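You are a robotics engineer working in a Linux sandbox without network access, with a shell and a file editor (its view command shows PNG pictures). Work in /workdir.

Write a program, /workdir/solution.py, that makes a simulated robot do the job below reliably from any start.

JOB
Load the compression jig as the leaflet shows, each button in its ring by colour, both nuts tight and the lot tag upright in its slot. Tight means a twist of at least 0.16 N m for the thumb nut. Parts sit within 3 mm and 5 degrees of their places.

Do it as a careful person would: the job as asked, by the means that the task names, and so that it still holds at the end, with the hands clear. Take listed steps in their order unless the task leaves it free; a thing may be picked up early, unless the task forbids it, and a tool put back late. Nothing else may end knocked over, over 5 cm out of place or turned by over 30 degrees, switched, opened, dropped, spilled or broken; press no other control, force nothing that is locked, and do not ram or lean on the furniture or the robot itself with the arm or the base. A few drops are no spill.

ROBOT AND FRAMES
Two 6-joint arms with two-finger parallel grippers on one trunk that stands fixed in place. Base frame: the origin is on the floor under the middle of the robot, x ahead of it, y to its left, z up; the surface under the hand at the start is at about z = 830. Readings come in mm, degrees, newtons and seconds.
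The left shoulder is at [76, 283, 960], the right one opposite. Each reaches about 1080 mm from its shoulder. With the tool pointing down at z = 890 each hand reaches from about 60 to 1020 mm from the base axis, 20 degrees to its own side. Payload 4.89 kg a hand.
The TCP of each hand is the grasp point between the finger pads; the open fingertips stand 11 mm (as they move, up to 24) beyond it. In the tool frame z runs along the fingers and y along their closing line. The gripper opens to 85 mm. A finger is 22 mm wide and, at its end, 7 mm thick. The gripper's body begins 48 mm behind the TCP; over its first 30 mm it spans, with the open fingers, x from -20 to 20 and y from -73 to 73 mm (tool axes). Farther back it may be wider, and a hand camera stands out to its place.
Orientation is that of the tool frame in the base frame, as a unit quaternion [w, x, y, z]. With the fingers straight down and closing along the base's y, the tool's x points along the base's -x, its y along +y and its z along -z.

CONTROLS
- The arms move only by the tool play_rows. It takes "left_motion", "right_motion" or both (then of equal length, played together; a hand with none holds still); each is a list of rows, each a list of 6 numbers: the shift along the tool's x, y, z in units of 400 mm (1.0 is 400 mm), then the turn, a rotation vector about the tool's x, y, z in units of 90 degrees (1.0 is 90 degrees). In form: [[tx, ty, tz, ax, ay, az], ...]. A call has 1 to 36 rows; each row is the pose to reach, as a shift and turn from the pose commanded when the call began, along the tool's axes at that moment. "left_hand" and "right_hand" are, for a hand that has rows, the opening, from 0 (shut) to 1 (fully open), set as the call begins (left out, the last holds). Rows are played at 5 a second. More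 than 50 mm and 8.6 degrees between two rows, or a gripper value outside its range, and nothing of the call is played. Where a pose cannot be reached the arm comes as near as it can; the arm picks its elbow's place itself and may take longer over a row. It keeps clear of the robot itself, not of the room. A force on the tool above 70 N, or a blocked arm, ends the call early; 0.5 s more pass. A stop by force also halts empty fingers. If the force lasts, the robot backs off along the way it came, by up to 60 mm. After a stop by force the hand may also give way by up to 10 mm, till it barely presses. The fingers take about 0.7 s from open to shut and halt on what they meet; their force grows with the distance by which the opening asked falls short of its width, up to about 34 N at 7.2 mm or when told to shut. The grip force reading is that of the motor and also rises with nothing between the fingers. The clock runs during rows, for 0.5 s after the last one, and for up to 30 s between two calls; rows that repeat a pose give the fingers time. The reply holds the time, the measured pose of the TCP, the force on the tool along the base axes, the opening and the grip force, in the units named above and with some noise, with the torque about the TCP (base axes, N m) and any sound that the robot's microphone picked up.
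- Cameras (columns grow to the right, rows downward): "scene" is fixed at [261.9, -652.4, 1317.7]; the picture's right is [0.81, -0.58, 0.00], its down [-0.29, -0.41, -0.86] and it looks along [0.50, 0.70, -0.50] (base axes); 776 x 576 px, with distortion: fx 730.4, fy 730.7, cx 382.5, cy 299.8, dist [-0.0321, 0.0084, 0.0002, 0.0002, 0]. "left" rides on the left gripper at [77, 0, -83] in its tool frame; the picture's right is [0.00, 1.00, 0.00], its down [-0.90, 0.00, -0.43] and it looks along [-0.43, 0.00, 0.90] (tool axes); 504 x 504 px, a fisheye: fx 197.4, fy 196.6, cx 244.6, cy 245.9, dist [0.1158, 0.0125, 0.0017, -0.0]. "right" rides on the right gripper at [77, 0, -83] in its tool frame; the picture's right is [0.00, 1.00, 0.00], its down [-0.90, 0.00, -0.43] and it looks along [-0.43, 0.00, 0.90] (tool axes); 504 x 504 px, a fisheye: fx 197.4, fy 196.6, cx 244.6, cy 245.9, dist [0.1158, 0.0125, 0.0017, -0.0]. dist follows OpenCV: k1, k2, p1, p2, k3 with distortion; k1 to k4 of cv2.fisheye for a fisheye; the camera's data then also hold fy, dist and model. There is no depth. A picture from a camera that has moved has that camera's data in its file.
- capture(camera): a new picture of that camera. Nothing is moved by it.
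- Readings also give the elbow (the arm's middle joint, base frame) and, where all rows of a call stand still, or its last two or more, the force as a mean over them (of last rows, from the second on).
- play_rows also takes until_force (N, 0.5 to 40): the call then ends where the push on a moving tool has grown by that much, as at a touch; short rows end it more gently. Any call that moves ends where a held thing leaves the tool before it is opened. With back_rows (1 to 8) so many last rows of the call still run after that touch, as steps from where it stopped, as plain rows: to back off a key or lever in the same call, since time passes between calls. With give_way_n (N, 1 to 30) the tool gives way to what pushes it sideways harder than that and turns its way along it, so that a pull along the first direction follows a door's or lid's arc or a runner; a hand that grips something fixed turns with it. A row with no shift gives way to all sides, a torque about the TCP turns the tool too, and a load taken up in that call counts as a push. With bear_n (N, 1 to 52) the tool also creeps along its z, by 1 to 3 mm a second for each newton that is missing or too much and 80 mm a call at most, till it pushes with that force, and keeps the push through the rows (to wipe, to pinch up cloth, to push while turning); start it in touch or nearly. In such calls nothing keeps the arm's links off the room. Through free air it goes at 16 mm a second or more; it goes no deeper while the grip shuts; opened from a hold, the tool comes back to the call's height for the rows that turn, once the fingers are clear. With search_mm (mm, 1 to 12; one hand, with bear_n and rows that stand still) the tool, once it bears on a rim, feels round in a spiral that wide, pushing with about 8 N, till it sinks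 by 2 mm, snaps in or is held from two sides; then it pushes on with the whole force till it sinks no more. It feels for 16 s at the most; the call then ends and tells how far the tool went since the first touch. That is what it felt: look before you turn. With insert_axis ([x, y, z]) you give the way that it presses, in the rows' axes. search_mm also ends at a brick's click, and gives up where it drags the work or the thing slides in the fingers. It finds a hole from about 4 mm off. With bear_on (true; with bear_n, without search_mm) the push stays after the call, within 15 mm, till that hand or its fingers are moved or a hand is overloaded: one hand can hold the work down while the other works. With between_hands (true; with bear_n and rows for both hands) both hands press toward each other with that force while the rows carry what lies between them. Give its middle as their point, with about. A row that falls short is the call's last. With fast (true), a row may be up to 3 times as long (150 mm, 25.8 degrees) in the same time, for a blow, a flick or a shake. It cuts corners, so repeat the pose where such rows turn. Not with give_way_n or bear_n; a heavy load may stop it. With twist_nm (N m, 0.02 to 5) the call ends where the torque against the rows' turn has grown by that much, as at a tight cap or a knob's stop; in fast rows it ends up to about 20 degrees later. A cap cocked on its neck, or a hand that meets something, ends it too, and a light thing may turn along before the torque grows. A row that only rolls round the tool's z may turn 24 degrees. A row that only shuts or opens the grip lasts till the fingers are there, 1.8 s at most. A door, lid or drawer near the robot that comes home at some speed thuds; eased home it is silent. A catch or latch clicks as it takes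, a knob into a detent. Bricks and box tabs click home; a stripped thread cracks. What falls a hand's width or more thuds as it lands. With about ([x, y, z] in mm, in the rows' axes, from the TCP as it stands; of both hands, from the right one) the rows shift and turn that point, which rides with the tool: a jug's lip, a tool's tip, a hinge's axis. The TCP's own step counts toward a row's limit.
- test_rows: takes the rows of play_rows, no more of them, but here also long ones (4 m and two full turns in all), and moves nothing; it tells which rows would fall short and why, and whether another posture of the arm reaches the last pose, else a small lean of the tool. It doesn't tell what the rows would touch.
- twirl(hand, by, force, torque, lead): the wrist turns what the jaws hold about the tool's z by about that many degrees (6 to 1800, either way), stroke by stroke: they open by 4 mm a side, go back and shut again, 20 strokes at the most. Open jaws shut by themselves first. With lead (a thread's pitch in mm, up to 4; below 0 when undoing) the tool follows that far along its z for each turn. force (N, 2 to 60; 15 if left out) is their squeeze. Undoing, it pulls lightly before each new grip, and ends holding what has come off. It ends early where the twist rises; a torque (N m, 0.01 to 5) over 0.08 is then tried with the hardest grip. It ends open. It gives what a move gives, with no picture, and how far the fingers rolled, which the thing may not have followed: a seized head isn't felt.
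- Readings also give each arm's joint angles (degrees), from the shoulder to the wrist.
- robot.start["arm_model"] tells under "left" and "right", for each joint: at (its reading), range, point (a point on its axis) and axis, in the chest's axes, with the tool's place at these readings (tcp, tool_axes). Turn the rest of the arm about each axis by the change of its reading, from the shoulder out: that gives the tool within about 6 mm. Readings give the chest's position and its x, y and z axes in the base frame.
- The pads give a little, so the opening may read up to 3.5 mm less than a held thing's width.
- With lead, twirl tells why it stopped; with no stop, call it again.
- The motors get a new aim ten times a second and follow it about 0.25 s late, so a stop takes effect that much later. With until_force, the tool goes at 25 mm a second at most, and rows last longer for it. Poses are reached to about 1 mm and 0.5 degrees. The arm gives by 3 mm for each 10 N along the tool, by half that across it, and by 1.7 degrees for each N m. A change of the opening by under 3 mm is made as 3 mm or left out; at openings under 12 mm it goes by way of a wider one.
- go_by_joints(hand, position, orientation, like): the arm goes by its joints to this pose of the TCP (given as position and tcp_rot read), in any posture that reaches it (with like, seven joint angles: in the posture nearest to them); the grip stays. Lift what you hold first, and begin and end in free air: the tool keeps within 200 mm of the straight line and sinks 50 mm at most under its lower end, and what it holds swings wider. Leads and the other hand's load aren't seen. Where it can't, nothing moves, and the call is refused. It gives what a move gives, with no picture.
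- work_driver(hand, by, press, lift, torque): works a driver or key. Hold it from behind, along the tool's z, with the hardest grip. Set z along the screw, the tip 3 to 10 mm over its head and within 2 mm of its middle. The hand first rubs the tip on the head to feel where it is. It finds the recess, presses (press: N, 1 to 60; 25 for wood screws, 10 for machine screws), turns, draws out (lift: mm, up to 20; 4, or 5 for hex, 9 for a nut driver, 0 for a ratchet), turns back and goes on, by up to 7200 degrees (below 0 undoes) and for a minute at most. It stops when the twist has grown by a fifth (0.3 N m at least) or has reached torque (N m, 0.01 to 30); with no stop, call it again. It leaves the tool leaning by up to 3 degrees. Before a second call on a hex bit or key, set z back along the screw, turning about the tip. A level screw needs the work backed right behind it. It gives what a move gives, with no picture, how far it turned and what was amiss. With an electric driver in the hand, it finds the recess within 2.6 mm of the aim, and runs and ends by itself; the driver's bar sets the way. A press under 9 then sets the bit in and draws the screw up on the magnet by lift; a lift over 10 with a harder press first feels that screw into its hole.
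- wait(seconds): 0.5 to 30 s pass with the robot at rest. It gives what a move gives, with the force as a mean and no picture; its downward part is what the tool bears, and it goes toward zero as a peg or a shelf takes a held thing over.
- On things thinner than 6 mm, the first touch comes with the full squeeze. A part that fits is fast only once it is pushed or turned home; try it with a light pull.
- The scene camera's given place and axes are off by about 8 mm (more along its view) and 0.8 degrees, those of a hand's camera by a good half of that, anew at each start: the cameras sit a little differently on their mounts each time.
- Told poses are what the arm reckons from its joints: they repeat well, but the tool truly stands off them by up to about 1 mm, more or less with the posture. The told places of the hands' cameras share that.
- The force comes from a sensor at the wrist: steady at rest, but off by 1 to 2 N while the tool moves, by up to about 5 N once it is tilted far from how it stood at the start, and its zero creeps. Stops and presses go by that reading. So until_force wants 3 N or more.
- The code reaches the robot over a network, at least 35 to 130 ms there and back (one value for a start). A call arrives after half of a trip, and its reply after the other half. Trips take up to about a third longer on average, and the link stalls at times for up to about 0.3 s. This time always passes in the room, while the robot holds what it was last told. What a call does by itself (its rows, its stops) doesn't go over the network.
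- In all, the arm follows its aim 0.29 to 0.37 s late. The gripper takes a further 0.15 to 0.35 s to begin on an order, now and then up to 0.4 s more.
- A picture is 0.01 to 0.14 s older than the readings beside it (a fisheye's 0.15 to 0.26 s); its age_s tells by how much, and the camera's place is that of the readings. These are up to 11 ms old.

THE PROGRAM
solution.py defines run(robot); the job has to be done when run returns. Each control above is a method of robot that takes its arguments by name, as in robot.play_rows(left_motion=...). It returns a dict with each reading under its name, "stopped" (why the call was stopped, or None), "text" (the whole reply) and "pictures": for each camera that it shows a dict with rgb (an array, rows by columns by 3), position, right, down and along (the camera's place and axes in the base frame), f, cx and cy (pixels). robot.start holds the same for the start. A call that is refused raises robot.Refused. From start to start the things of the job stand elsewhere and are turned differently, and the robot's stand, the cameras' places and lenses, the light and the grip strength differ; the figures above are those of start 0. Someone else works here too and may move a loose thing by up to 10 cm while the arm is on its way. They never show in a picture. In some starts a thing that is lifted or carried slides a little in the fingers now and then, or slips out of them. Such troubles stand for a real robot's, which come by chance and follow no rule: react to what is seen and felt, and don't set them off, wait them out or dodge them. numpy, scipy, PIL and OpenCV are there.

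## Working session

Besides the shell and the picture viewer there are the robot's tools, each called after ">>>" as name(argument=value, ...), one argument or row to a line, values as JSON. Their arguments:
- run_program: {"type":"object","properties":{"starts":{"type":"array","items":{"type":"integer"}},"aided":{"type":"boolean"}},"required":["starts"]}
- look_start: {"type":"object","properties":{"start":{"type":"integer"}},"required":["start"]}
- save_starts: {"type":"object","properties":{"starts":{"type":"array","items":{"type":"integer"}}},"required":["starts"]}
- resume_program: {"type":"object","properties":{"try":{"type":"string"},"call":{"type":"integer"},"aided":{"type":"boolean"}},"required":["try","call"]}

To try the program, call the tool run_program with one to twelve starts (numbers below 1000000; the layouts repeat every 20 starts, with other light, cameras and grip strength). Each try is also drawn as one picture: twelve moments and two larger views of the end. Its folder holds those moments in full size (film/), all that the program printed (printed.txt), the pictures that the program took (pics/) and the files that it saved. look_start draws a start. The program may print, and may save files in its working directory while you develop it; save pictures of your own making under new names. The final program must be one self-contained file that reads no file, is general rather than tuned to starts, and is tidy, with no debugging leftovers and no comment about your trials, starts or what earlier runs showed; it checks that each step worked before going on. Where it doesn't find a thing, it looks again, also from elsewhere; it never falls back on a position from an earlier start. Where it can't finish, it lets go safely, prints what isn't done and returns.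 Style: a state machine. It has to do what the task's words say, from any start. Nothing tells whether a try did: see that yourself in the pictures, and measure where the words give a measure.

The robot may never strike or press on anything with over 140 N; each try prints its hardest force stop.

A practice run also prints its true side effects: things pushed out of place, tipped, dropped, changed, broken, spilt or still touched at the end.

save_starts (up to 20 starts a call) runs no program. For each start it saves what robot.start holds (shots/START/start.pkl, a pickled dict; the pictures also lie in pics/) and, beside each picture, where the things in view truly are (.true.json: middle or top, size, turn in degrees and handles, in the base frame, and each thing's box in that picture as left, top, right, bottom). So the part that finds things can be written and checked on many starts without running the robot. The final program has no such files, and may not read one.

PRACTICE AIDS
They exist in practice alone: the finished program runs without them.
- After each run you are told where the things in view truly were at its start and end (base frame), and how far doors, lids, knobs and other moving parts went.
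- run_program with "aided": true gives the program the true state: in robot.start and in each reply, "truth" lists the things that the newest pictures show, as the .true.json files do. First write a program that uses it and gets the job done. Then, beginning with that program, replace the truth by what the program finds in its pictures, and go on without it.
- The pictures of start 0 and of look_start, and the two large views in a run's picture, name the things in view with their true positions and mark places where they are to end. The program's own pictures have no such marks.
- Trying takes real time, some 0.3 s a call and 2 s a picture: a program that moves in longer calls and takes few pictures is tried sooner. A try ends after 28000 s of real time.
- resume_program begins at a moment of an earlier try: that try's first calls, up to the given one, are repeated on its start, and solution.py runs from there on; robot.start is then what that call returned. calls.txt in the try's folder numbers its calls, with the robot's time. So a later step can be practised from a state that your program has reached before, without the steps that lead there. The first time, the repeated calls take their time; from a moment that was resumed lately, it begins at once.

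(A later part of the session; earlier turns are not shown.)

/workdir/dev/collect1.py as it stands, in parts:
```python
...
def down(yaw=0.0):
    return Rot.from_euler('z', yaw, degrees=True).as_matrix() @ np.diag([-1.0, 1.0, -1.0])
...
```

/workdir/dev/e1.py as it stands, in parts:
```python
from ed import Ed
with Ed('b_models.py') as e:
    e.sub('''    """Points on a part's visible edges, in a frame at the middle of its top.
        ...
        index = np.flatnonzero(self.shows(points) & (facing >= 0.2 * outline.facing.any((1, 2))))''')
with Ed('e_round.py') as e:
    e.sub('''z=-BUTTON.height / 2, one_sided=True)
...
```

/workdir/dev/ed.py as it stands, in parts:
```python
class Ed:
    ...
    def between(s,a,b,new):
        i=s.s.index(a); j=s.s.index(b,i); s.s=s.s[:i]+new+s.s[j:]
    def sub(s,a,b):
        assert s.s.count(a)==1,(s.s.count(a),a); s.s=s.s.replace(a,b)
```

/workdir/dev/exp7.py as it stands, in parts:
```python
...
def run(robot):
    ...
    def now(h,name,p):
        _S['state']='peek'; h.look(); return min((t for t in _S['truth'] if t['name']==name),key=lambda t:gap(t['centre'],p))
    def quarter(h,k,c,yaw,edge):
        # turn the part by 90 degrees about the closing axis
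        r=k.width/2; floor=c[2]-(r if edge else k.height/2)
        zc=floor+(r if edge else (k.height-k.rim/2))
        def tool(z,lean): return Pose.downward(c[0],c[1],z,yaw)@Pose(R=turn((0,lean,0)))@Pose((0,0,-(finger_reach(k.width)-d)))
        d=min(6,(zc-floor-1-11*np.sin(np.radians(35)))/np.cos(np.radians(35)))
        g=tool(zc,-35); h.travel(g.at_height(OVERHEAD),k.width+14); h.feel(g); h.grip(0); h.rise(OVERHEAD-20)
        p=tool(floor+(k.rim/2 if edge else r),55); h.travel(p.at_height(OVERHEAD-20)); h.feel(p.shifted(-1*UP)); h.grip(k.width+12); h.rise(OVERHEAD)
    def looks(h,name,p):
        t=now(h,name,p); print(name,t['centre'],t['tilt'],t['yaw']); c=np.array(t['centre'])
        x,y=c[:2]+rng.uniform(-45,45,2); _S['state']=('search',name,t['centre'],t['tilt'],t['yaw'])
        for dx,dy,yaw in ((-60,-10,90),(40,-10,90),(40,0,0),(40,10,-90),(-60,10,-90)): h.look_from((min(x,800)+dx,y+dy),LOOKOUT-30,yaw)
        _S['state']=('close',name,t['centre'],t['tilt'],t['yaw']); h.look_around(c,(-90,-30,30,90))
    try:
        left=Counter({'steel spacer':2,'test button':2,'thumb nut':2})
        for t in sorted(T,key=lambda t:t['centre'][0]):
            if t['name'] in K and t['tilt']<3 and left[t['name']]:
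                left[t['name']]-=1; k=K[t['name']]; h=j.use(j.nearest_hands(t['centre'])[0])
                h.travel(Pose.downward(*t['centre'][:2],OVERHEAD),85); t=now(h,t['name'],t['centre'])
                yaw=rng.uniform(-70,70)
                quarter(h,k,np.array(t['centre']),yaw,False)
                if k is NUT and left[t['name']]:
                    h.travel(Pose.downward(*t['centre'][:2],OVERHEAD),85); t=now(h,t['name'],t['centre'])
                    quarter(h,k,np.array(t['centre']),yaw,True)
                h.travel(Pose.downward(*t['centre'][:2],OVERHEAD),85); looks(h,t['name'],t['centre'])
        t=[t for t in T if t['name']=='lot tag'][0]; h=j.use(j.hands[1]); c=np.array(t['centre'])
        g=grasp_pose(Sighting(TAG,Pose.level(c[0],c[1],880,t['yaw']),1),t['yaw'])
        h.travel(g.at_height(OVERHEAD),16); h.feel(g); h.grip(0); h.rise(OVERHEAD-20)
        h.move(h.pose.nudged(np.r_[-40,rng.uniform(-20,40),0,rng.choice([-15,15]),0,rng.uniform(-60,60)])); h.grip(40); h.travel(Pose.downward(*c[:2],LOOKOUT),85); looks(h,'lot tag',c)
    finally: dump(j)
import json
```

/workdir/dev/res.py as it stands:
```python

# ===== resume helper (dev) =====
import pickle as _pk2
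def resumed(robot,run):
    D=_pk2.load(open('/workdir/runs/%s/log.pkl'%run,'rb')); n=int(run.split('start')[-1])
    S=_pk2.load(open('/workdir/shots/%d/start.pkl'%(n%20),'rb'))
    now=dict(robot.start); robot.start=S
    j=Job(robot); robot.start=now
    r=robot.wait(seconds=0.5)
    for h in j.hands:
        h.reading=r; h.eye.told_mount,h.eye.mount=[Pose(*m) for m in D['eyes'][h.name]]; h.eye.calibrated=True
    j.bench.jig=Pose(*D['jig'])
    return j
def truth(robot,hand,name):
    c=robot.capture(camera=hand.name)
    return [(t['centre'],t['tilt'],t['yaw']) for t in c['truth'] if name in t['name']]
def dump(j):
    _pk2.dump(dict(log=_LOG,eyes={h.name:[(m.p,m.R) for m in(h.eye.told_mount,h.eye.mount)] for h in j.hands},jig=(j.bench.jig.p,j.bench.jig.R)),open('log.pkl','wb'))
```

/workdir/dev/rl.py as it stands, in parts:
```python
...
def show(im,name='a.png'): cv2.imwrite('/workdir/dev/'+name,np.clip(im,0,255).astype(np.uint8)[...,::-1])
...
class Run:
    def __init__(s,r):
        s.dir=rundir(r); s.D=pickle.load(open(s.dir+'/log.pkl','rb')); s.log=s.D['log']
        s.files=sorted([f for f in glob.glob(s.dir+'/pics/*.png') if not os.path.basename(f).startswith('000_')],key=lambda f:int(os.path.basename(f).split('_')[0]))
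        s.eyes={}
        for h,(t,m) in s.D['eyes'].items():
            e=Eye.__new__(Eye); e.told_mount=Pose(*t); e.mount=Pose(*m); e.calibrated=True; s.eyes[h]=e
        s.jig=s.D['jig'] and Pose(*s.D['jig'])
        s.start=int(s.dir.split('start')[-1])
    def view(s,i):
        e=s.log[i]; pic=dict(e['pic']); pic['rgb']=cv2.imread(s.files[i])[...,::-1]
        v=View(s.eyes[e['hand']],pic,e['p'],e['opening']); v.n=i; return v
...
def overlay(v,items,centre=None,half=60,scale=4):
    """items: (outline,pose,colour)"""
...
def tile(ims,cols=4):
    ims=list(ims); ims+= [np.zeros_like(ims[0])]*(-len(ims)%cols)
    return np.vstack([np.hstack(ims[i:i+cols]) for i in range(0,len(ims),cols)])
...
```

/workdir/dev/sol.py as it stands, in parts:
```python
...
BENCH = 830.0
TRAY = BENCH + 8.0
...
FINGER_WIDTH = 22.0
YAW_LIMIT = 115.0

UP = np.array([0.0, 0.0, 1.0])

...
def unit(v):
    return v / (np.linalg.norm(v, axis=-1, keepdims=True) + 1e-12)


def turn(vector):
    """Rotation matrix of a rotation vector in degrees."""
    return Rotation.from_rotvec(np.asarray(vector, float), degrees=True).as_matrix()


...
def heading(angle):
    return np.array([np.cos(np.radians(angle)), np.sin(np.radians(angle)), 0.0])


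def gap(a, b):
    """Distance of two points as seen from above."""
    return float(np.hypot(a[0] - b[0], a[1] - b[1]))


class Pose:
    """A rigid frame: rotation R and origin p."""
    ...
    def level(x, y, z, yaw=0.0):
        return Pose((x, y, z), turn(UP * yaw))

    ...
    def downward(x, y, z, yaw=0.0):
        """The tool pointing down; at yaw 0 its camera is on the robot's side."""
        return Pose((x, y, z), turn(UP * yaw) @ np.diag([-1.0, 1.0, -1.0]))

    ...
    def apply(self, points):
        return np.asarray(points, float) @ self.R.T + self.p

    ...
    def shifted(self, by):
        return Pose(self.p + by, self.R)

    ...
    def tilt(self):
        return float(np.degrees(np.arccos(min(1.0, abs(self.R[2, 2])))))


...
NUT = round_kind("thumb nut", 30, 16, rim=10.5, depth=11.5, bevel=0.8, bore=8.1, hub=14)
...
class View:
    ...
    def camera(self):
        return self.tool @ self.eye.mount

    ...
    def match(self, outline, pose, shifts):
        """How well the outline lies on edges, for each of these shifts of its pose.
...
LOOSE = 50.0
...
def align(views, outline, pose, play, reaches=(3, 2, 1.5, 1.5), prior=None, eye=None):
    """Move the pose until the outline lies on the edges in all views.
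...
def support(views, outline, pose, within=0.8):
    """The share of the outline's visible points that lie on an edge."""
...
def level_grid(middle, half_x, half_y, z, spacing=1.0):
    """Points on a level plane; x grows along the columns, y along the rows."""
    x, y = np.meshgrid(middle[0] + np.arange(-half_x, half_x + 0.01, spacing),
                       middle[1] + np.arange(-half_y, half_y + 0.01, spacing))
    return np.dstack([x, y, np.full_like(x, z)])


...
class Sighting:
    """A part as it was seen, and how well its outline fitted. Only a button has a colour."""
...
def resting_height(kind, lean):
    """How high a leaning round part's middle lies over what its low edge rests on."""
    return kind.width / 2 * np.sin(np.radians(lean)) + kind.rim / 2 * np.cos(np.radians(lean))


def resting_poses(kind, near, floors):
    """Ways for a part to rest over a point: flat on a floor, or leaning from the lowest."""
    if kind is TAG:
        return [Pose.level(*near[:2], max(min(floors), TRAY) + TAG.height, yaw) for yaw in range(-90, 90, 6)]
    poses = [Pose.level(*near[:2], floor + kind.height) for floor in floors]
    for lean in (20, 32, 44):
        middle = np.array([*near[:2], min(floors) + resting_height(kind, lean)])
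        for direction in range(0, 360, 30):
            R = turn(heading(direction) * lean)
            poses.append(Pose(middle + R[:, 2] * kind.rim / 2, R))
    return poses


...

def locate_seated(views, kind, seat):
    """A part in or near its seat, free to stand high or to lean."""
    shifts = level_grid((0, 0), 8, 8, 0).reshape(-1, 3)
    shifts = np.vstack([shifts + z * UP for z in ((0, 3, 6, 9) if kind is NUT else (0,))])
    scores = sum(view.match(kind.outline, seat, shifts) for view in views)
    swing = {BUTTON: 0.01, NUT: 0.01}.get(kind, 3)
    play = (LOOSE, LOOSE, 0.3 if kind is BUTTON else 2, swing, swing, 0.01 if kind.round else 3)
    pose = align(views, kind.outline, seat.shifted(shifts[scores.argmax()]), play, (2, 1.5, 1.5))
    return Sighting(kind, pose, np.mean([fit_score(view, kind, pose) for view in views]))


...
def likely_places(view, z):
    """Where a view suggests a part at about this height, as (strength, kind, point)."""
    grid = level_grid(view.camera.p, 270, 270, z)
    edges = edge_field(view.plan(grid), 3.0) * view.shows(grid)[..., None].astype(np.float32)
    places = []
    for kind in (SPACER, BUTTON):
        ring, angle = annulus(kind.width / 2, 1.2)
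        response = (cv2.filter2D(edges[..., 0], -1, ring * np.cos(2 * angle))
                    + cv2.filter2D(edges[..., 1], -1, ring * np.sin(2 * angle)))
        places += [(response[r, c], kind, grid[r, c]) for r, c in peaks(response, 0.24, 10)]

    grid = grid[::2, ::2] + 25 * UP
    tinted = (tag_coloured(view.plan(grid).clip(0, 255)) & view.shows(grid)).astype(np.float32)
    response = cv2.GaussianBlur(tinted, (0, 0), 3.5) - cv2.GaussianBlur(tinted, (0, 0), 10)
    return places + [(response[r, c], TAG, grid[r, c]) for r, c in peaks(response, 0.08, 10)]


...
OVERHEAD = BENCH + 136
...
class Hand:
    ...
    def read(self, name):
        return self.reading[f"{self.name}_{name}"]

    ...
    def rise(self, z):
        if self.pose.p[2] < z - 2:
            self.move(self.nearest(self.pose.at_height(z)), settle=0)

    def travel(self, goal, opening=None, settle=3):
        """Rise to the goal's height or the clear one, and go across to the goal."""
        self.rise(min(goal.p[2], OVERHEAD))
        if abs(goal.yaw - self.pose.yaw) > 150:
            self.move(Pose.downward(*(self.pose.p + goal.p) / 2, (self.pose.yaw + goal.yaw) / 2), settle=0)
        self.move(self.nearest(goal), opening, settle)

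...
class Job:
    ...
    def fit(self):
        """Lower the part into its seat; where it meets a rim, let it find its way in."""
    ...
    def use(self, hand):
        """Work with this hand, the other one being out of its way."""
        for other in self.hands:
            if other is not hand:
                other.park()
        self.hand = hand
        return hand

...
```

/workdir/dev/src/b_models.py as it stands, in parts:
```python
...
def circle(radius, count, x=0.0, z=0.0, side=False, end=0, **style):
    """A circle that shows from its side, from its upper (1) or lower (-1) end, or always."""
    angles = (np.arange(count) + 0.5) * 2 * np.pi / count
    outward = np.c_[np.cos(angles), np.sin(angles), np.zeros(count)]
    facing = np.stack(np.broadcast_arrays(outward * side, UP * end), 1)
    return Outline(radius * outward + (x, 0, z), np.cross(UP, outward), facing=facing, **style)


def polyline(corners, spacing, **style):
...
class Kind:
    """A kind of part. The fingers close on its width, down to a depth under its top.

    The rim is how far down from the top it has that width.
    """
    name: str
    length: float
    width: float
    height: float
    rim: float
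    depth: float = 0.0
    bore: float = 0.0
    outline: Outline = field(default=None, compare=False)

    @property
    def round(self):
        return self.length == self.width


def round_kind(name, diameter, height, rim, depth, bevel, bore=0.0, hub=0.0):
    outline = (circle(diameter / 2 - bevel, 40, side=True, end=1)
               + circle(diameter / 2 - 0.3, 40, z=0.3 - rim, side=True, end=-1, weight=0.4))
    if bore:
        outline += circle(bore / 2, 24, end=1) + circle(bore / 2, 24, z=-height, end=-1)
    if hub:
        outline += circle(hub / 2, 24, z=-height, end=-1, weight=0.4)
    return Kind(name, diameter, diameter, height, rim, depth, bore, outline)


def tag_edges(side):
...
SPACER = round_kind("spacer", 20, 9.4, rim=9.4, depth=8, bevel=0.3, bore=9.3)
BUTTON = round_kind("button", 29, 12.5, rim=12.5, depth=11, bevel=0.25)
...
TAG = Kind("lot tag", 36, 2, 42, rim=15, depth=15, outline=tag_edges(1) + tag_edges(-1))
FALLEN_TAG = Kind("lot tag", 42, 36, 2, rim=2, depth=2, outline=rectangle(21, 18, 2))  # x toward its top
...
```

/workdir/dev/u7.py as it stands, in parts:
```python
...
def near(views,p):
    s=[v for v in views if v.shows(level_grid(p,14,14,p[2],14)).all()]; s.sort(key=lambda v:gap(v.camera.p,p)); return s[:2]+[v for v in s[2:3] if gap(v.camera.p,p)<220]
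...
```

View /workdir/dev/a.png

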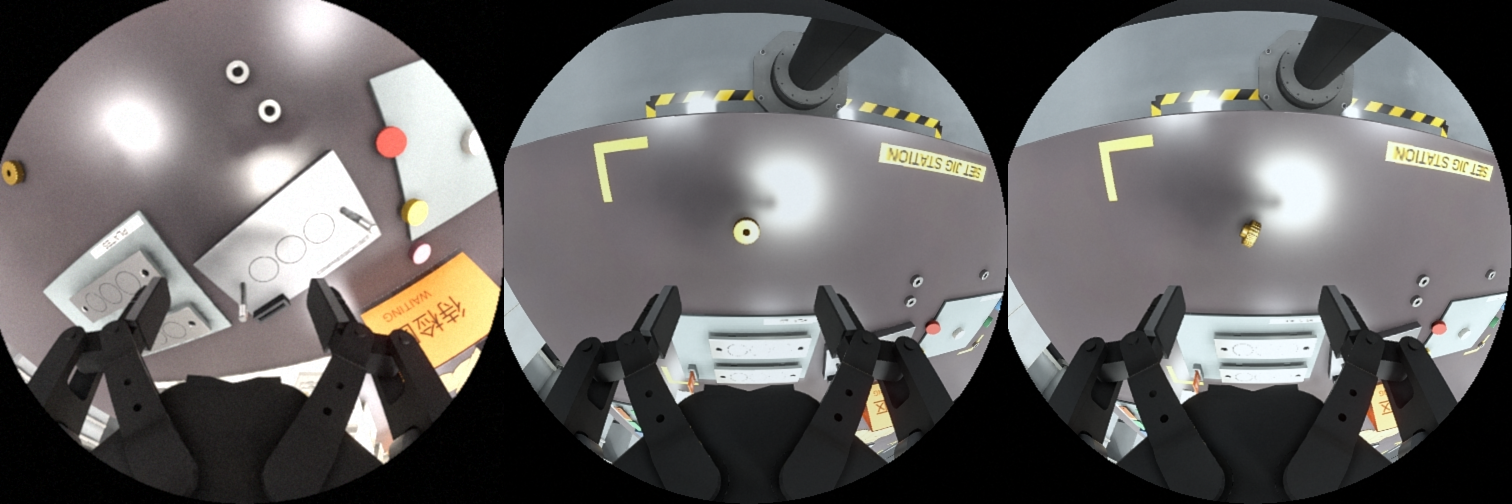

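```bash
cd /workdir/dev && ls ../runs/030_start41/pics; python - <<'E'
from rl import *
r=Run('030'); print(r.files, r.log[-1]['truth']); show(cv2.imread(r.files[-1])[...,::-1])
E
```

```text
073_left.json
073_left.png
080_right.json
080_right.png
093_right.json
093_right.png
106_right.json
106_right.png
['/workdir/runs/030_start41/pics/073_left.png', '/workdir/runs/030_start41/pics/080_right.png', '/workdir/runs/030_start41/pics/093_right.png', '/workdir/runs/030_start41/pics/106_right.png'] []
```

View /workdir/dev/a.png

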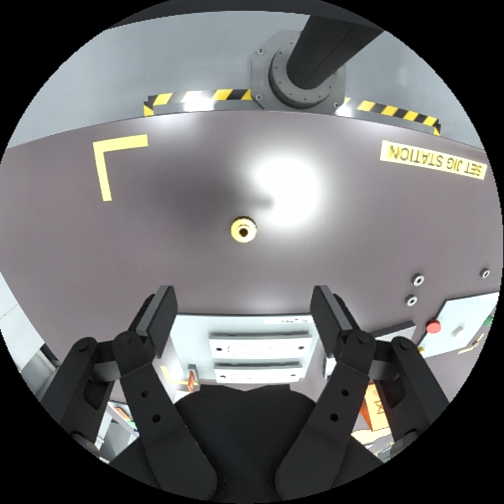

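```bash
cd /workdir/dev && python - <<'E'
s=open('rl.py').read()
s=s.replace("        s.eyes={}\n","        s.files=s.files[len(s.files)-len(s.log):]\n        s.eyes={}\n"); open('rl.py','w').write(s)
s=open('exp7.py').read()
s=s.replace("return min((t for t in _S['truth'] if t['name']==name),key=lambda t:gap(t['centre'],p))","return min((t for t in _S['truth'] if t['name']==name),key=lambda t:gap(t['centre'],p),default=dict(name=name,centre=[p[0],p[1],838],tilt=180,yaw=0))")
s=s.replace("""                if k is NUT and left[t['name']]:
                    h.travel(Pose.downward(*t['centre'][:2],OVERHEAD),85); t=now(h,t['name'],t['centre'])
                    quarter(h,k,np.array(t['centre']),yaw,True)
""","""                if k is NUT: last=(h,t,yaw)
""")
s=s.replace("    finally: dump(j)","""        h,t,yaw=last; j.use(h)
        h.travel(Pose.downward(*t['centre'][:2],OVERHEAD),85); t=now(h,t['name'],t['centre'])
        quarter(h,NUT,np.array(t['centre']),yaw,True); looks(h,t['name'],t['centre'])
    finally: dump(j)""")
open('exp7.py','w').write(s)
E
cat sol.py hook.py res.py exp7.py | sed 's/RUNNAME/021_start41/' > ../solution.py
```

```text
(no output)
```

>>> resume_program(
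  try="021_start41",
  call=57,
  aided=true,
)

```text
start 41: the program ran to its end; ended at 633 s after 243 calls; force stops 0; side effects: none; picture: runs/031_start41/film.png
truly, at the start (base frame, mm): compression jig middle [710.0, -13.0, 865.0], turned 102.0 degrees; steel spacer middle [539.0, 215.0, 835.0], turned 75.0 degrees; steel spacer middle [540.0, 22.0, 835.0], turned -112.0 degrees; test button middle [810.0, 141.0, 836.0], turned -85.0 degrees; test button middle [698.0, 240.0, 844.0], turned -90.0 degrees; test button middle [632.0, 364.0, 840.0], turned 84.0 degrees; platen middle [654.0, -230.0, 850.0], turned -90.0 degrees; steel spacer middle [583.0, 30.0, 835.0], turned -162.0 degrees; steel spacer middle [793.0, 410.0, 835.0], turned -2.0 degrees; test button middle [657.0, 126.0, 843.0], turned -142.0 degrees; test button middle [742.0, 135.0, 844.0], turned 103.0 degrees; test button middle [687.0, 361.0, 841.0], turned 131.0 degrees; platen middle [742.0, -230.0, 850.0], turned -90.0 degrees; lot tag middle [750.0, -355.0, 859.0], turned 0.0 degrees; thumb nut middle [457.0, -252.0, 838.0], turned -14.0 degrees; thumb nut middle [692.0, -428.0, 838.0], turned -162.0 degrees
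truly, at the end (base frame, mm): compression jig middle [710.0, -13.0, 865.0], turned 102.0 degrees; steel spacer middle [547.0, 220.0, 835.0], turned 77.0 degrees; steel spacer middle [537.0, 95.0, 835.0], turned -110.0 degrees; test button middle [810.0, 141.0, 836.0], turned -85.0 degrees; test button middle [679.0, 247.0, 844.0], turned -82.0 degrees; test button middle [632.0, 364.0, 840.0], turned 84.0 degrees; platen middle [654.0, -230.0, 850.0], turned -90.0 degrees; steel spacer middle [583.0, 30.0, 835.0], turned -162.0 degrees; steel spacer middle [793.0, 410.0, 835.0], turned -2.0 degrees; test button middle [657.0, 126.0, 843.0], turned -142.0 degrees; test button middle [742.0, 135.0, 852.0], turned 158.0 degrees; test button middle [687.0, 361.0, 841.0], turned 131.0 degrees; platen middle [742.0, -230.0, 850.0], turned -90.0 degrees; lot tag middle [677.0, -334.0, 839.0], turned -106.0 degrees; thumb nut middle [460.0, -256.0, 845.0], turned -26.0 degrees; thumb nut middle [691.0, -435.0, 838.0], turned 2.0 degrees
thumb nut [460.0, -256.0, 845.0] 90 -26.0
steel spacer [547.0, 220.0, 835.0] 0 77.0
steel spacer [583.0, 30.0, 835.0] 0 -162.0
thumb nut [691.0, -434.0, 845.0] 90 -73.0
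test button [679.0, 247.0, 844.0] 0 -82.0
test button [742.0, 135.0, 852.0] 90 158.0
lot tag [677.0, -334.0, 839.0] 90 -106.0
thumb nut [691.0, -435.0, 838.0] 180 2.0
```

```bash
cd /workdir/dev && cat sol.py hook.py res.py exp7.py | sed 's/RUNNAME/021_start48/' > ../solution.py
```

```text
(no output)
```

>>> resume_program(
  try="021_start48",
  call=65,
  aided=true,
)

```text
start 48: the program crashed; ended at 135 s after 7 calls; force stops 0; side effects: none; picture: runs/032_start48/film.png
truly, at the start (base frame, mm): compression jig middle [708.0, 97.0, 865.0], turned 57.0 degrees; steel spacer middle [868.0, 100.0, 835.0], turned -38.0 degrees; steel spacer middle [532.0, 207.0, 835.0], turned 30.0 degrees; test button middle [843.0, 382.0, 844.0], turned -99.0 degrees; test button middle [770.0, 363.0, 844.0], turned -90.0 degrees; test button middle [804.0, 520.0, 836.0], turned 172.0 degrees; platen middle [738.0, -175.0, 850.0], turned -89.0 degrees; steel spacer middle [725.0, 420.0, 843.0], turned -107.0 degrees; steel spacer middle [475.0, 335.0, 835.0], turned -17.0 degrees; test button middle [770.0, 298.0, 844.0], turned -90.0 degrees; test button middle [843.0, 211.0, 836.0], turned -63.0 degrees; test button middle [818.0, 445.0, 844.0], turned -100.0 degrees; platen middle [826.0, -174.0, 850.0], turned -89.0 degrees; lot tag middle [836.0, -299.0, 859.0], turned 1.0 degrees; thumb nut middle [538.0, -209.0, 838.0], turned 92.0 degrees; thumb nut middle [718.0, -306.0, 846.0], turned -123.0 degrees
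truly, at the end (base frame, mm): compression jig middle [708.0, 97.0, 865.0], turned 57.0 degrees; steel spacer middle [532.0, 207.0, 835.0], turned 30.0 degrees; test button middle [843.0, 382.0, 844.0], turned -99.0 degrees; test button middle [770.0, 363.0, 844.0], turned -90.0 degrees; test button middle [804.0, 520.0, 836.0], turned 172.0 degrees; platen middle [738.0, -175.0, 850.0], turned -89.0 degrees; steel spacer middle [725.0, 420.0, 843.0], turned -107.0 degrees; steel spacer middle [491.0, 321.0, 835.0], turned -6.0 degrees; test button middle [770.0, 298.0, 844.0], turned -90.0 degrees; test button middle [843.0, 211.0, 836.0], turned -63.0 degrees; test button middle [818.0, 445.0, 844.0], turned -100.0 degrees; platen middle [826.0, -174.0, 850.0], turned -89.0 degrees; lot tag middle [836.0, -299.0, 859.0], turned 1.0 degrees; thumb nut middle [538.0, -209.0, 838.0], turned 92.0 degrees; thumb nut middle [718.0, -306.0, 846.0], turned -123.0 degrees; parts board middle [762.0, 363.0, 834.0], turned -90.0 degrees
Traceback (most recent call last):
  File "solution.py", line 1554, in run
    quarter(h,k,np.array(t['centre']),yaw,False)
    ~~~~~~~^^^^^^^^^^^^^^^^^^^^^^^^^^^^^^^^^^^^^
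  File "solution.py", line 1540, in quarter
    g=tool(zc,-35); h.travel(g.at_height(OVERHEAD),k.width+14); h.feel(g); h.grip(0); h.rise(OVERHEAD-20)
                                                                           ~~~~~~^^^
  File "solution.py", line 995, in grip
    self.play([self.pose] * 3, opening)
    ~~~~~~~~~^^^^^^^^^^^^^^^^^^^^^^^^^^
  File "solution.py", line 959, in play
    raise Setback(stopped)
<run_path>.Setback: stopped in row 2 (left hand): the held thing left the tool; the commanded pose is now the measured one
```

```bash
cd /workdir/dev && python - <<'E'
s=open('exp7.py').read()
s=s.replace("        d=min(6,(zc-floor-1-11*np.sin(np.radians(35)))/np.cos(np.radians(35)))\n        g=tool(zc,-35)","        a,b=(35,55) if k is NUT else (10,68)\n        d=min(6,(zc-floor-1-11*np.sin(np.radians(a)))/np.cos(np.radians(a)))\n        g=tool(zc,-a)")
s=s.replace("else r),55)","else r),b)").replace("yaw=rng.uniform(-70,70)","yaw=rng.uniform(-35,35)")
open('exp7.py','w').write(s)
E
cat sol.py hook.py res.py exp7.py | sed 's/RUNNAME/021_start48/' > ../solution.py
```

```text
(no output)
```

>>> resume_program(
  try="021_start48",
  call=65,
  aided=true,
)

```text
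start 48: the program crashed; ended at 199 s after 38 calls; force stops 0; side effects: none; picture: runs/033_start48/film.png
truly, at the start (base frame, mm): compression jig middle [708.0, 97.0, 865.0], turned 57.0 degrees; steel spacer middle [868.0, 100.0, 835.0], turned -38.0 degrees; steel spacer middle [532.0, 207.0, 835.0], turned 30.0 degrees; test button middle [843.0, 382.0, 844.0], turned -99.0 degrees; test button middle [770.0, 363.0, 844.0], turned -90.0 degrees; test button middle [804.0, 520.0, 836.0], turned 172.0 degrees; platen middle [738.0, -175.0, 850.0], turned -89.0 degrees; steel spacer middle [725.0, 420.0, 843.0], turned -107.0 degrees; steel spacer middle [475.0, 335.0, 835.0], turned -17.0 degrees; test button middle [770.0, 298.0, 844.0], turned -90.0 degrees; test button middle [843.0, 211.0, 836.0], turned -63.0 degrees; test button middle [818.0, 445.0, 844.0], turned -100.0 degrees; platen middle [826.0, -174.0, 850.0], turned -89.0 degrees; lot tag middle [836.0, -299.0, 859.0], turned 1.0 degrees; thumb nut middle [538.0, -209.0, 838.0], turned 92.0 degrees; thumb nut middle [718.0, -306.0, 846.0], turned -123.0 degrees
truly, at the end (base frame, mm): compression jig middle [708.0, 97.0, 865.0], turned 57.0 degrees; steel spacer middle [868.0, 100.0, 835.0], turned -38.0 degrees; steel spacer middle [489.0, 232.0, 835.0], turned 22.0 degrees; test button middle [843.0, 382.0, 844.0], turned -99.0 degrees; test button middle [770.0, 363.0, 844.0], turned -90.0 degrees; test button middle [804.0, 520.0, 836.0], turned 172.0 degrees; platen middle [738.0, -175.0, 850.0], turned -89.0 degrees; steel spacer middle [725.0, 420.0, 843.0], turned -107.0 degrees; steel spacer middle [477.0, 336.0, 840.0], turned -97.0 degrees; test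 button middle [770.0, 298.0, 844.0], turned -90.0 degrees; test button middle [843.0, 211.0, 836.0], turned -63.0 degrees; test button middle [818.0, 445.0, 844.0], turned -100.0 degrees; platen middle [826.0, -174.0, 850.0], turned -89.0 degrees; lot tag middle [836.0, -299.0, 859.0], turned 1.0 degrees; thumb nut middle [538.0, -209.0, 838.0], turned 92.0 degrees; thumb nut middle [718.0, -306.0, 846.0], turned -123.0 degrees
steel spacer [477.0, 336.0, 840.0] 90 -97.0
Traceback (most recent call last):
  File "solution.py", line 1555, in run
    quarter(h,k,np.array(t['centre']),yaw,False)
    ~~~~~~~^^^^^^^^^^^^^^^^^^^^^^^^^^^^^^^^^^^^^
  File "solution.py", line 1541, in quarter
    g=tool(zc,-a); h.travel(g.at_height(OVERHEAD),k.width+14); h.feel(g); h.grip(0); h.rise(OVERHEAD-20)
                                                                                     ~~~~~~^^^^^^^^^^^^^
  File "solution.py", line 980, in rise
    self.move(self.nearest(self.pose.at_height(z)), settle=0)
    ~~~~~~~~~^^^^^^^^^^^^^^^^^^^^^^^^^^^^^^^^^^^^^^^^^^^^^^^^
  File "solution.py", line 972, in move
    return self.play(poses + [goal] * settle, opening, **options)
           ~~~~~~~~~^^^^^^^^^^^^^^^^^^^^^^^^^^^^^^^^^^^^^^^^^^^^^
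  File "solution.py", line 959, in play
    raise Setback(stopped)
<run_path>.Setback: stopped in row 3 (left hand): the held thing left the tool; the commanded pose is now the measured one
```

```bash
cd /workdir/dev && python - <<'E'
s=open('exp7.py').read()
s=s.replace("                quarter(h,k,np.array(t['centre']),yaw,False)\n","                try: quarter(h,k,np.array(t['centre']),yaw,False)\n                except Setback as e: print(e); h.rise(OVERHEAD)\n")
s=s.replace("left=Counter({'steel spacer':2,'test button':2,","left=Counter({'steel spacer':4,'test button':3,")
open('exp7.py','w').write(s)
E
cat sol.py hook.py res.py exp7.py | sed 's/RUNNAME/021_start48/' > ../solution.py
```

```text
(no output)
```

>>> resume_program(
  try="021_start48",
  call=65,
  aided=true,
)

```text
start 48: the program ran to its end; ended at 789 s after 331 calls; force stops 0; side effects: none; picture: runs/034_start48/film.png
truly, at the start (base frame, mm): compression jig middle [708.0, 97.0, 865.0], turned 57.0 degrees; steel spacer middle [868.0, 100.0, 835.0], turned -38.0 degrees; steel spacer middle [532.0, 207.0, 835.0], turned 30.0 degrees; test button middle [843.0, 382.0, 844.0], turned -99.0 degrees; test button middle [770.0, 363.0, 844.0], turned -90.0 degrees; test button middle [804.0, 520.0, 836.0], turned 172.0 degrees; platen middle [738.0, -175.0, 850.0], turned -89.0 degrees; steel spacer middle [725.0, 420.0, 843.0], turned -107.0 degrees; steel spacer middle [475.0, 335.0, 835.0], turned -17.0 degrees; test button middle [770.0, 298.0, 844.0], turned -90.0 degrees; test button middle [843.0, 211.0, 836.0], turned -63.0 degrees; test button middle [818.0, 445.0, 844.0], turned -100.0 degrees; platen middle [826.0, -174.0, 850.0], turned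 -89.0 degrees; lot tag middle [836.0, -299.0, 859.0], turned 1.0 degrees; thumb nut middle [538.0, -209.0, 838.0], turned 92.0 degrees; thumb nut middle [718.0, -306.0, 846.0], turned -123.0 degrees
truly, at the end (base frame, mm): compression jig middle [708.0, 97.0, 865.0], turned 57.0 degrees; steel spacer middle [550.0, 212.0, 835.0], turned -38.0 degrees; steel spacer middle [534.0, 208.0, 840.0], turned 104.0 degrees; test button middle [843.0, 382.0, 844.0], turned -99.0 degrees; test button middle [670.0, 372.0, 852.0], turned -103.0 degrees; test button middle [751.0, 589.0, 836.0], turned 33.0 degrees; platen middle [738.0, -175.0, 850.0], turned -89.0 degrees; steel spacer middle [650.0, 420.0, 835.0], turned -105.0 degrees; steel spacer middle [477.0, 330.0, 840.0], turned 83.0 degrees; test button middle [700.0, 322.0, 844.0], turned -80.0 degrees; test button middle [843.0, 211.0, 836.0], turned -63.0 degrees; test button middle [818.0, 445.0, 844.0], turned -100.0 degrees; platen middle [826.0, -174.0, 850.0], turned -89.0 degrees; lot tag middle [970.0, -354.0, 831.0], turned 63.0 degrees; thumb nut middle [535.0, -213.0, 845.0], turned 96.0 degrees; thumb nut middle [716.0, -304.0, 846.0], turned -95.0 degrees
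steel spacer [477.0, 330.0, 840.0] 90 83.0
steel spacer [534.0, 208.0, 840.0] 90 104.0
thumb nut [535.0, -213.0, 845.0] 90 96.0
thumb nut [716.0, -304.0, 853.0] 90 -110.0
steel spacer [650.0, 420.0, 835.0] 0 -105.0
test button [770.0, 298.0, 844.0] 0 -90.0
test button [700.0, 322.0, 844.0] 180 -80.0
test button [818.0, 445.0, 844.0] 0 -100.0
steel spacer [550.0, 212.0, 835.0] 0 -38.0
lot tag [970.0, -354.0, 831.0] 90 63.0
thumb nut [716.0, -304.0, 846.0] 180 -95.0
```

```bash
cd /workdir/dev && cat sol.py hook.py res.py exp7.py | sed 's/RUNNAME/021_start43/' > ../solution.py; grep -m1 -A1 "== FIND" ../runs/021_start43/trace.txt | tail -1 | cut -c1-12
```

```text
   67 play_ 
```

>>> resume_program(
  try="021_start43",
  call=57,
  aided=true,
)

```text
start 43: the program ran to its end; ended at 811 s after 332 calls; force stops 0; side effects: none; picture: runs/035_start43/film.png
truly, at the start (base frame, mm): compression jig middle [715.0, 61.0, 865.0], turned -13.0 degrees; steel spacer middle [570.0, 194.0, 835.0], turned 132.0 degrees; steel spacer middle [649.0, 217.0, 843.0], turned -133.0 degrees; test button middle [773.0, 329.0, 844.0], turned 163.0 degrees; test button middle [704.0, 317.0, 844.0], turned -100.0 degrees; test button middle [609.0, 390.0, 836.0], turned 112.0 degrees; platen middle [720.0, -151.0, 850.0], turned -92.0 degrees; steel spacer middle [574.0, 254.0, 835.0], turned 94.0 degrees; steel spacer middle [675.0, 435.0, 835.0], turned -18.0 degrees; test button middle [732.0, 197.0, 844.0], turned -176.0 degrees; test button middle [824.0, 184.0, 844.0], turned 31.0 degrees; test button middle [887.0, 363.0, 836.0], turned -179.0 degrees; platen middle [808.0, -154.0, 850.0], turned -92.0 degrees; lot tag middle [811.0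, -279.0, 859.0], turned -2.0 degrees; thumb nut middle [556.0, -209.0, 838.0], turned -155.0 degrees; thumb nut middle [617.0, -293.0, 838.0], turned -84.0 degrees
truly, at the end (base frame, mm): compression jig middle [715.0, 61.0, 865.0], turned -13.0 degrees; steel spacer middle [571.0, 196.0, 840.0], turned 113.0 degrees; steel spacer middle [651.0, 217.0, 848.0], turned -125.0 degrees; test button middle [775.0, 329.0, 844.0], turned 162.0 degrees; test button middle [708.0, 316.0, 852.0], turned -59.0 degrees; test button middle [612.0, 389.0, 844.0], turned 86.0 degrees; platen middle [720.0, -151.0, 850.0], turned -92.0 degrees; steel spacer middle [576.0, 253.0, 840.0], turned 109.0 degrees; steel spacer middle [676.0, 436.0, 840.0], turned -66.0 degrees; test button middle [722.0, 200.0, 852.0], turned 130.0 degrees; test button middle [825.0, 184.0, 844.0], turned 31.0 degrees; test button middle [887.0, 363.0, 836.0], turned -179.0 degrees; platen middle [808.0, -154.0, 850.0], turned -92.0 degrees; lot tag middle [754.0, -288.0, 839.0], turned 1.0 degrees; thumb nut middle [553.0, -209.0, 844.0], turned -79.0 degrees; thumb nut middle [615.0, -293.0, 838.0], turned -128.0 degrees
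thumb nut [553.0, -209.0, 844.0] 90 -79.0
steel spacer [571.0, 196.0, 840.0] 90 113.0
steel spacer [576.0, 253.0, 840.0] 90 109.0
test button [612.0, 389.0, 844.0] 90 86.0
thumb nut [614.0, -293.0, 845.0] 90 -105.0
steel spacer [651.0, 217.0, 848.0] 90 -125.0
steel spacer [676.0, 436.0, 840.0] 90 -66.0
test button [708.0, 316.0, 852.0] 90 -59.0
test button [722.0, 200.0, 852.0] 90 130.0
lot tag [754.0, -288.0, 839.0] 90 1.0
thumb nut [615.0, -293.0, 838.0] 180 -128.0
```

```bash
cd /workdir/dev
cat > tum.py <<'E'
from rl import *
def cases(runs=('031','034','035')):
    for n in runs:
        r=Run(n); G={}
        for i,e in enumerate(r.log):
            s=e['state']
            if isinstance(s,tuple): G.setdefault((s[1],tuple(s[2]),s[3],s[4]),{}).setdefault(s[0],[]).append(i)
        for (name,c,tilt,yaw),g in G.items():
            if tilt<3 or (tilt==180 and 'nut' not in name): continue
            t=[t for t in r.log[g['close'][1]]['truth'] if t['name']==name and gap(t['centre'],c)<15]
            yield r,name,np.array(t[0]['centre'] if t else c),tilt,yaw,[r.view(i) for i in g['search']],[r.view(i) for i in g['close']]
if __name__=='__main__':
    ims=[]
    for k,(r,name,c,tilt,yaw,S,C) in enumerate(cases()):
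        if k in (0,2,3,4,5,6,9,12,13,14,19,20,21,22): ims+=[overlay(v,[],c,half=24,scale=2.5) for v in S[:4:2]+C]
    show(tile(ims,12))
E
python tum.py
```

```text
(no output)
```

View /workdir/dev/a.png

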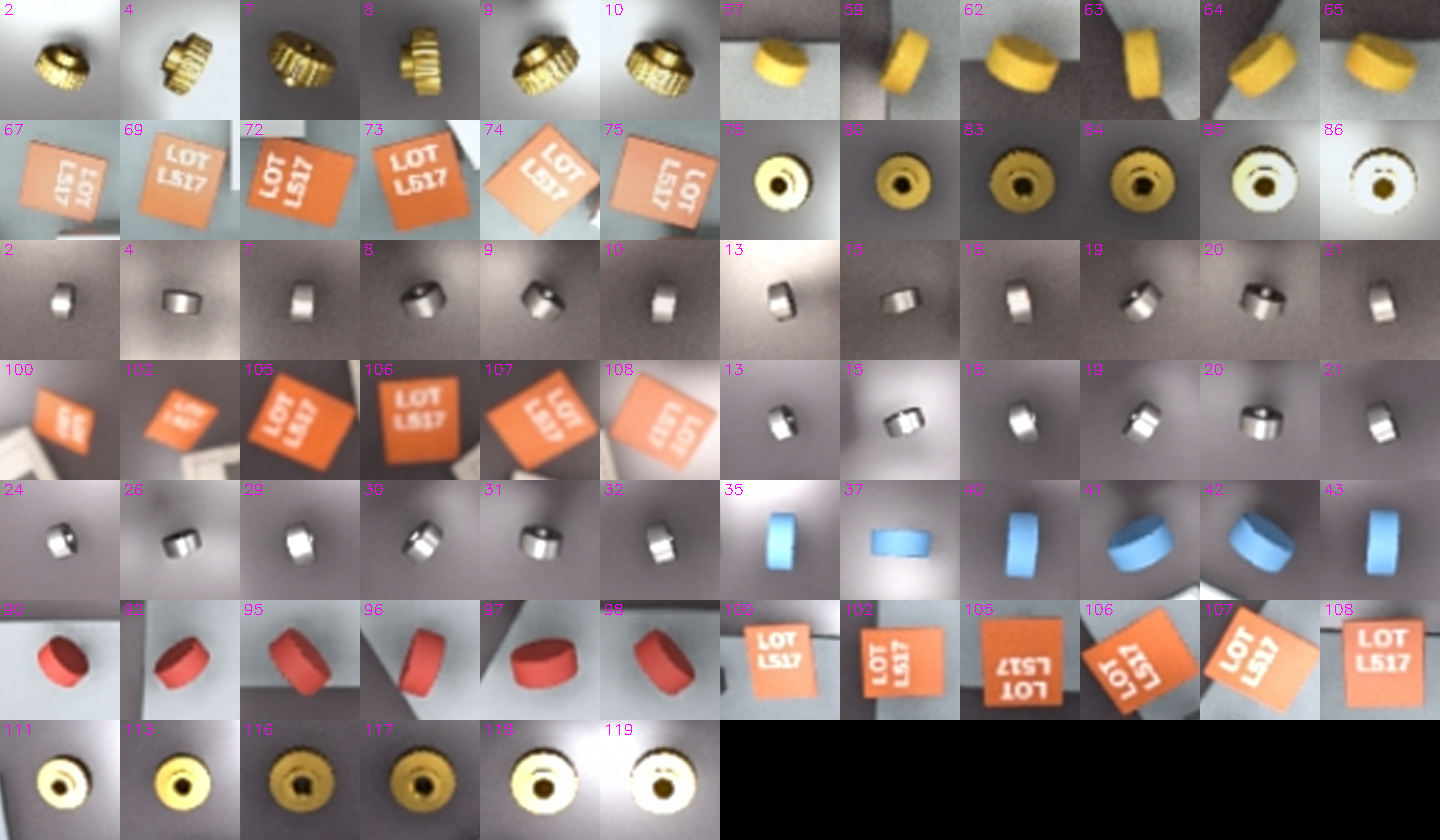

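```bash
cd /workdir/dev && cat > e2.py <<'E'
from ed import Ed
with Ed('b_models.py') as e:
    e.sub('''    The rim is how far down from the top it has that width.
    """''','''    The rim is how far down from the top it has that width. A round part has a
    second outline for when it stands on its edge, with its y level.
    """''')
    e.sub('''    outline: Outline = field(default=None, compare=False)

''','''    outline: Outline = field(default=None, compare=False)
    on_edge: Outline = field(default=None, compare=False)

''')
    e.sub('''        return self.length == self.width

''','''        return self.length == self.width

    def outline_in(self, pose):
        return self.on_edge if self.round and pose.tilt > STEEP else self.outline


def wheel(radius, top, bottom):
    """The two rims of a cylinder that lies on its side, and its flanks as seen from above."""
    flanks = [polyline([(0, y, top), (0, y, bottom)], 1.5) for y in (-radius, radius)]
    return (circle(radius, 40, z=top, side=True, end=1) + circle(radius, 40, z=bottom, side=True, end=-1)
            + flanks[0] + flanks[1])

''')
    e.sub('''    if hub:
        outline += circle(hub / 2, 24, z=-height, end=-1, weight=0.4)
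    return Kind(name, diameter, diameter, height, rim, depth, bore, outline)''','''    on_edge = wheel(diameter / 2 - 0.2, -0.2, 0.2 - rim)
    if hub:
        outline += circle(hub / 2, 24, z=-height, end=-1, weight=0.4)
        on_edge += wheel(hub / 2, -rim, -height)
    return Kind(name, diameter, diameter, height, rim, depth, bore, outline, on_edge)''')
with Ed('a_geometry.py') as e:
    e.sub('''YAW_LIMIT = 115.0
''','''YAW_LIMIT = 115.0
STEEP = 75.0  # a round part that tilts more than this stands on its edge
''')
    e.sub('''        return float(np.degrees(np.arccos(min(1.0, abs(self.R[2, 2])))))
''','''        """The angle of the z axis from the vertical, up or down."""
        return float(np.degrees(np.arccos(min(1.0, abs(self.R[2, 2])))))
''')
with Ed('e_round.py') as e:
    e.between('def resting_poses(','def locate_seated','''def resting_poses(kind, near, floors, tumbled=False):
    """Ways for a part to rest over a point: flat on a floor or leaning from the lowest.

    One that has tumbled may also stand on its edge, or lie upside down.
    """
    def about(z, R):
        return Pose(np.array([*near[:2], z]) + R[:, 2] * kind.rim / 2, R)

    if not kind.round:
        floors = [max(min(floors), TRAY)] if kind is TAG else floors
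        return [Pose.level(*near[:2], floor + kind.height, yaw) for floor in floors for yaw in range(-90, 90, 6)]
    poses = [Pose.level(*near[:2], floor + kind.height) for floor in floors]
    poses += [about(min(floors) + resting_height(kind, lean), turn(heading(direction) * lean))
              for lean in (20, 32, 44) for direction in range(0, 360, 30)]
    if tumbled:
        poses += [about(floor + kind.width / 2, turn(UP * yaw) @ turn((0, 90, 0)))
                  for floor in floors for yaw in range(0, 360 if kind is NUT else 180, 15)]
    if kind is NUT:
        poses += [about(floor + kind.rim / 2, turn((0, 180, 0))) for floor in floors]
    return poses


def fit_score(view, kind, pose):
    """How well the part's outline fits, from about 0 to 1."""
    outline = kind.outline_in(pose)
    directions = view.match(outline, pose, np.zeros((1, 3)))[0]
    return float(directions * (0.5 + 0.5 * support([view], outline, pose, within=0.5)))


def refine(views, kind, guess):
    """A guessed pose fitted to the views, keeping its way of resting; None if it leaves that."""
    leaning = 1 < guess.tilt < STEEP
    swing = 8 if leaning or kind is FALLEN_TAG else 0.01
    play = (LOOSE, LOOSE, 0.2 + swing / 8, swing, swing, 0.01 if leaning else 10)
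    pose = align(views, kind.outline_in(guess), guess, play, (2, 1.5, 1.5))
    scores = [fit_score(view, kind, pose) for view in views]
    score = (np.mean(scores) + min(scores)) / 2
    if leaning:
        face_on = max(unit(view.camera.p - pose.p) @ pose.R[:, 2] for view in views)
        score *= min(1, face_on / 0.6) ** 2 * (10 < pose.tilt < 60)
    return Sighting(kind, pose, score)


def locate(views, kind, poses, within):
    """The part in the pose that fits best, from among these poses shifted a little."""
    shifts = level_grid((0, 0), within, within, 0).reshape(-1, 3)
    guesses = []
    for pose in poses:
        scores = sum(view.match(kind.outline_in(pose), pose, shifts) for view in views)
        guesses.append((scores.max(), pose.shifted(shifts[scores.argmax()])))
    guesses = [guess for _, guess in sorted(guesses, key=lambda guess: -guess[0])]
    fits = [refine(views, kind, guess) for low, high in ((0, 1), (1, STEEP), (STEEP, 91))
            for guess in [guess for guess in guesses if low <= guess.tilt < high][:3]]
    return max(fits, key=lambda fit: fit.score + 0.02 * (fit.pose.tilt < 1))


''')
    e.sub('keeping its way of resting; None if it leaves that.','keeping its way of resting.')
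E
python e2.py; ./build.sh; cat > t6.py <<'E'
from tum import *
K={'steel spacer':SPACER,'test button':BUTTON,'thumb nut':NUT}
for r,name,c,tilt,yaw,S,C in cases():
    if name=='lot tag':
        print(name,c,yaw,[F(locate(V,FALLEN_TAG,resting_poses(FALLEN_TAG,c+(3,-4,0),[BENCH,TRAY]),15)) for V in (sorted(S,key=lambda v:gap(v.camera.p,c))[:3],C)]); continue
    out=[]
    for V in (sorted(S,key=lambda v:gap(v.camera.p,c))[:3],C):
        for k in K.values():
            s=locate(V,k,resting_poses(k,c+(2,-2,0),[BENCH,TRAY],True),9)
            out.append('%s%s %3.0f %.2f'%('*' if k is K[name] else ' ',k.name[:2],np.degrees(np.arccos(s.pose.R[2,2].clip(-1,1))),s.score))
            if k is K[name]: e=s.pose.apply((0,0,-k.height/2))-c
        out.append(' %s |'%e.round(0))
    rs=[sorted([p[0] for p in likely_places(v,TRAY+5) if gap(p[2],c)<12 and p[1] is not TAG]+[0])[-1] for v in S]
    print(name[-6:],tilt,' '.join(out),np.array(rs).round(2))
E
sed -i 's/peaks(response, 0.24, 10)\]/peaks(response, 0.10, 10)]/' sol.py; python t6.py; ./build.sh
```

```text
mb nut 90  sp  90 0.23  bu  90 0.33 *th  90 0.25  [-1.  0. -0.] |  sp  90 0.21  bu  90 0.30 *th  90 0.27  [-1. -0.  0.] | [0.61 0.35 0.41 0.39 0.37]
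mb nut 90  sp  90 0.26  bu  50 0.34 *th  54 0.22  [ 6.  2. -1.] |  sp  90 0.19  bu  90 0.33 *th  90 0.25  [-1. -0. -0.] | [0.44 0.4  0.43 0.33 0.43]
button 90  sp  90 0.18 *bu  90 0.53  th  47 0.26  [0. 0. 0.] |  sp  90 0.14 *bu  90 0.48  th  90 0.21  [ 1. -0.  0.] | [0.58 0.42 0.39 0.5  0.51]
lot tag [ 677. -334.  839.] -106.0 ['lot tag  [ 676.2 -333.9  840.1] tilt 6 yaw -15.5 s 0.63', 'lot tag  [ 676.8 -333.9  839.2] tilt 3 yaw -15.7 s 0.66']
mb nut 180  sp  34 0.37  bu   0 0.65 *th 180 0.56  [-1.  1. -0.] |  sp  29 0.37  bu   0 0.68 *th 180 0.55  [-0.  1. -0.] | [0.82 0.51 0.81 0.79 0.72]
spacer 90 *sp   0 0.30  bu  47 0.16  th 180 0.27  [-1. -1.  3.] | *sp  90 0.32  bu  35 0.10  th 180 0.24  [-0. -0. -0.] | [0.41 0.24 0.45 0.2  0.39]
spacer 90 *sp   0 0.27  bu  48 0.15  th 180 0.23  [ 0.  1. -5.] | *sp  90 0.32  bu  45 0.11  th 180 0.24  [-1. -0. -0.] | [0.31 0.4  0.27 0.33 0.36]
mb nut 90  sp   0 0.25  bu  56 0.34 *th 180 0.23  [3. 3. 1.] |  sp   0 0.18  bu  53 0.28 *th 180 0.22  [3. 1. 1.] | [0.56 0.53 0.48 0.55 0.45]
mb nut 90  sp   0 0.19  bu  56 0.37 *th  52 0.25  [ 6. -4. -8.] |  sp   0 0.12  bu  28 0.27 *th   0 0.19  [ 4. -0. -7.] | [0.49 0.35 0.49 0.48 0.62]
lot tag [ 970. -354.  831.] 63.0 ['lot tag  [ 969.  -354.3  832.1] tilt 1 yaw -26.8 s 0.71', 'lot tag  [ 969.6 -354.1  831.1] tilt 1 yaw -26.7 s 0.67']
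mb nut 180  sp  42 0.34  bu   0 0.65 *th 180 0.63  [ 0. -0. -0.] |  sp   0 0.29  bu   0 0.62 *th 180 0.57  [ 0. -0. -0.] | [0.81 0.8  0.76 0.76 0.76]
mb nut 90  sp  90 0.24  bu  90 0.38 *th  90 0.27  [-0. -0.  1.] |  sp  90 0.17  bu  55 0.32 *th  90 0.26  [-0. -1.  1.] | [0.49 0.52 0.62 0.45 0.51]
spacer 90 *sp  90 0.31  bu  90 0.15  th 180 0.23  [ 0.  0. -0.] | *sp  23 0.29  bu  47 0.10  th 180 0.22  [-1.  0. -1.] | [0.49 0.18 0.25 0.4  0.36]
spacer 90 *sp  28 0.34  bu  42 0.12  th 180 0.23  [-2. -0.  0.] | *sp  90 0.30  bu  47 0.11  th 180 0.22  [-0. -0. -0.] | [0.53 0.32 0.39 0.42 0.4 ]
button 90  sp  90 0.24 *bu  90 0.53  th  58 0.25  [-0. -1.  1.] |  sp   0 0.17 *bu  90 0.52  th  90 0.22  [-0.  0.  1.] | [0.38 0.47 0.35 0.39 0.47]
mb nut 90  sp  90 0.22  bu  90 0.28 *th  35 0.19  [-0.  4. -7.] |  sp  38 0.18  bu  90 0.27 *th  90 0.22  [ 0. -0. -0.] | [0.47 0.48 0.36 0.4  0.51]
spacer 90 *sp  90 0.27  bu   0 0.13  th 180 0.25  [0. 0. 0.] | *sp  90 0.26  bu  44 0.14  th 180 0.18  [ 0.  0. -0.] | [0.31 0.44 0.31 0.36 0.27]
spacer 90 *sp  43 0.28  bu  37 0.18  th 180 0.28  [-4. -1.  1.] | *sp  90 0.31  bu  45 0.13  th 180 0.24  [ 0. -0. -0.] | [0.47 0.32 0.36 0.37 0.36]
button 90  sp   0 0.10 *bu  90 0.40  th  54 0.21  [-0.  0.  1.] |  sp   0 0.08 *bu  90 0.44  th  90 0.18  [-0.  0.  0.] | [0.4  0.34 0.32 0.39 0.34]
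button 90  sp  90 0.21 *bu  90 0.50  th  90 0.26  [-1. -0.  0.] |  sp  90 0.13 *bu  90 0.50  th  90 0.23  [-1.  0.  0.] | [0.72 0.49 0.56 0.48 0.45]
lot tag [ 754. -288.  839.] 1.0 ['lot tag  [ 753.6 -287.3  839. ] tilt 4 yaw -88.2 s 0.68', 'lot tag  [ 753.6 -287.6  839.4] tilt 1 yaw -88.6 s 0.62']
mb nut 180  sp  36 0.41  bu   0 0.77 *th 180 0.66  [-0.  1. -0.] |  sp  32 0.38  bu   0 0.73 *th 180 0.58  [-0.  1. -0.] | [0.84 0.67 0.84 0.81 0.79]
```

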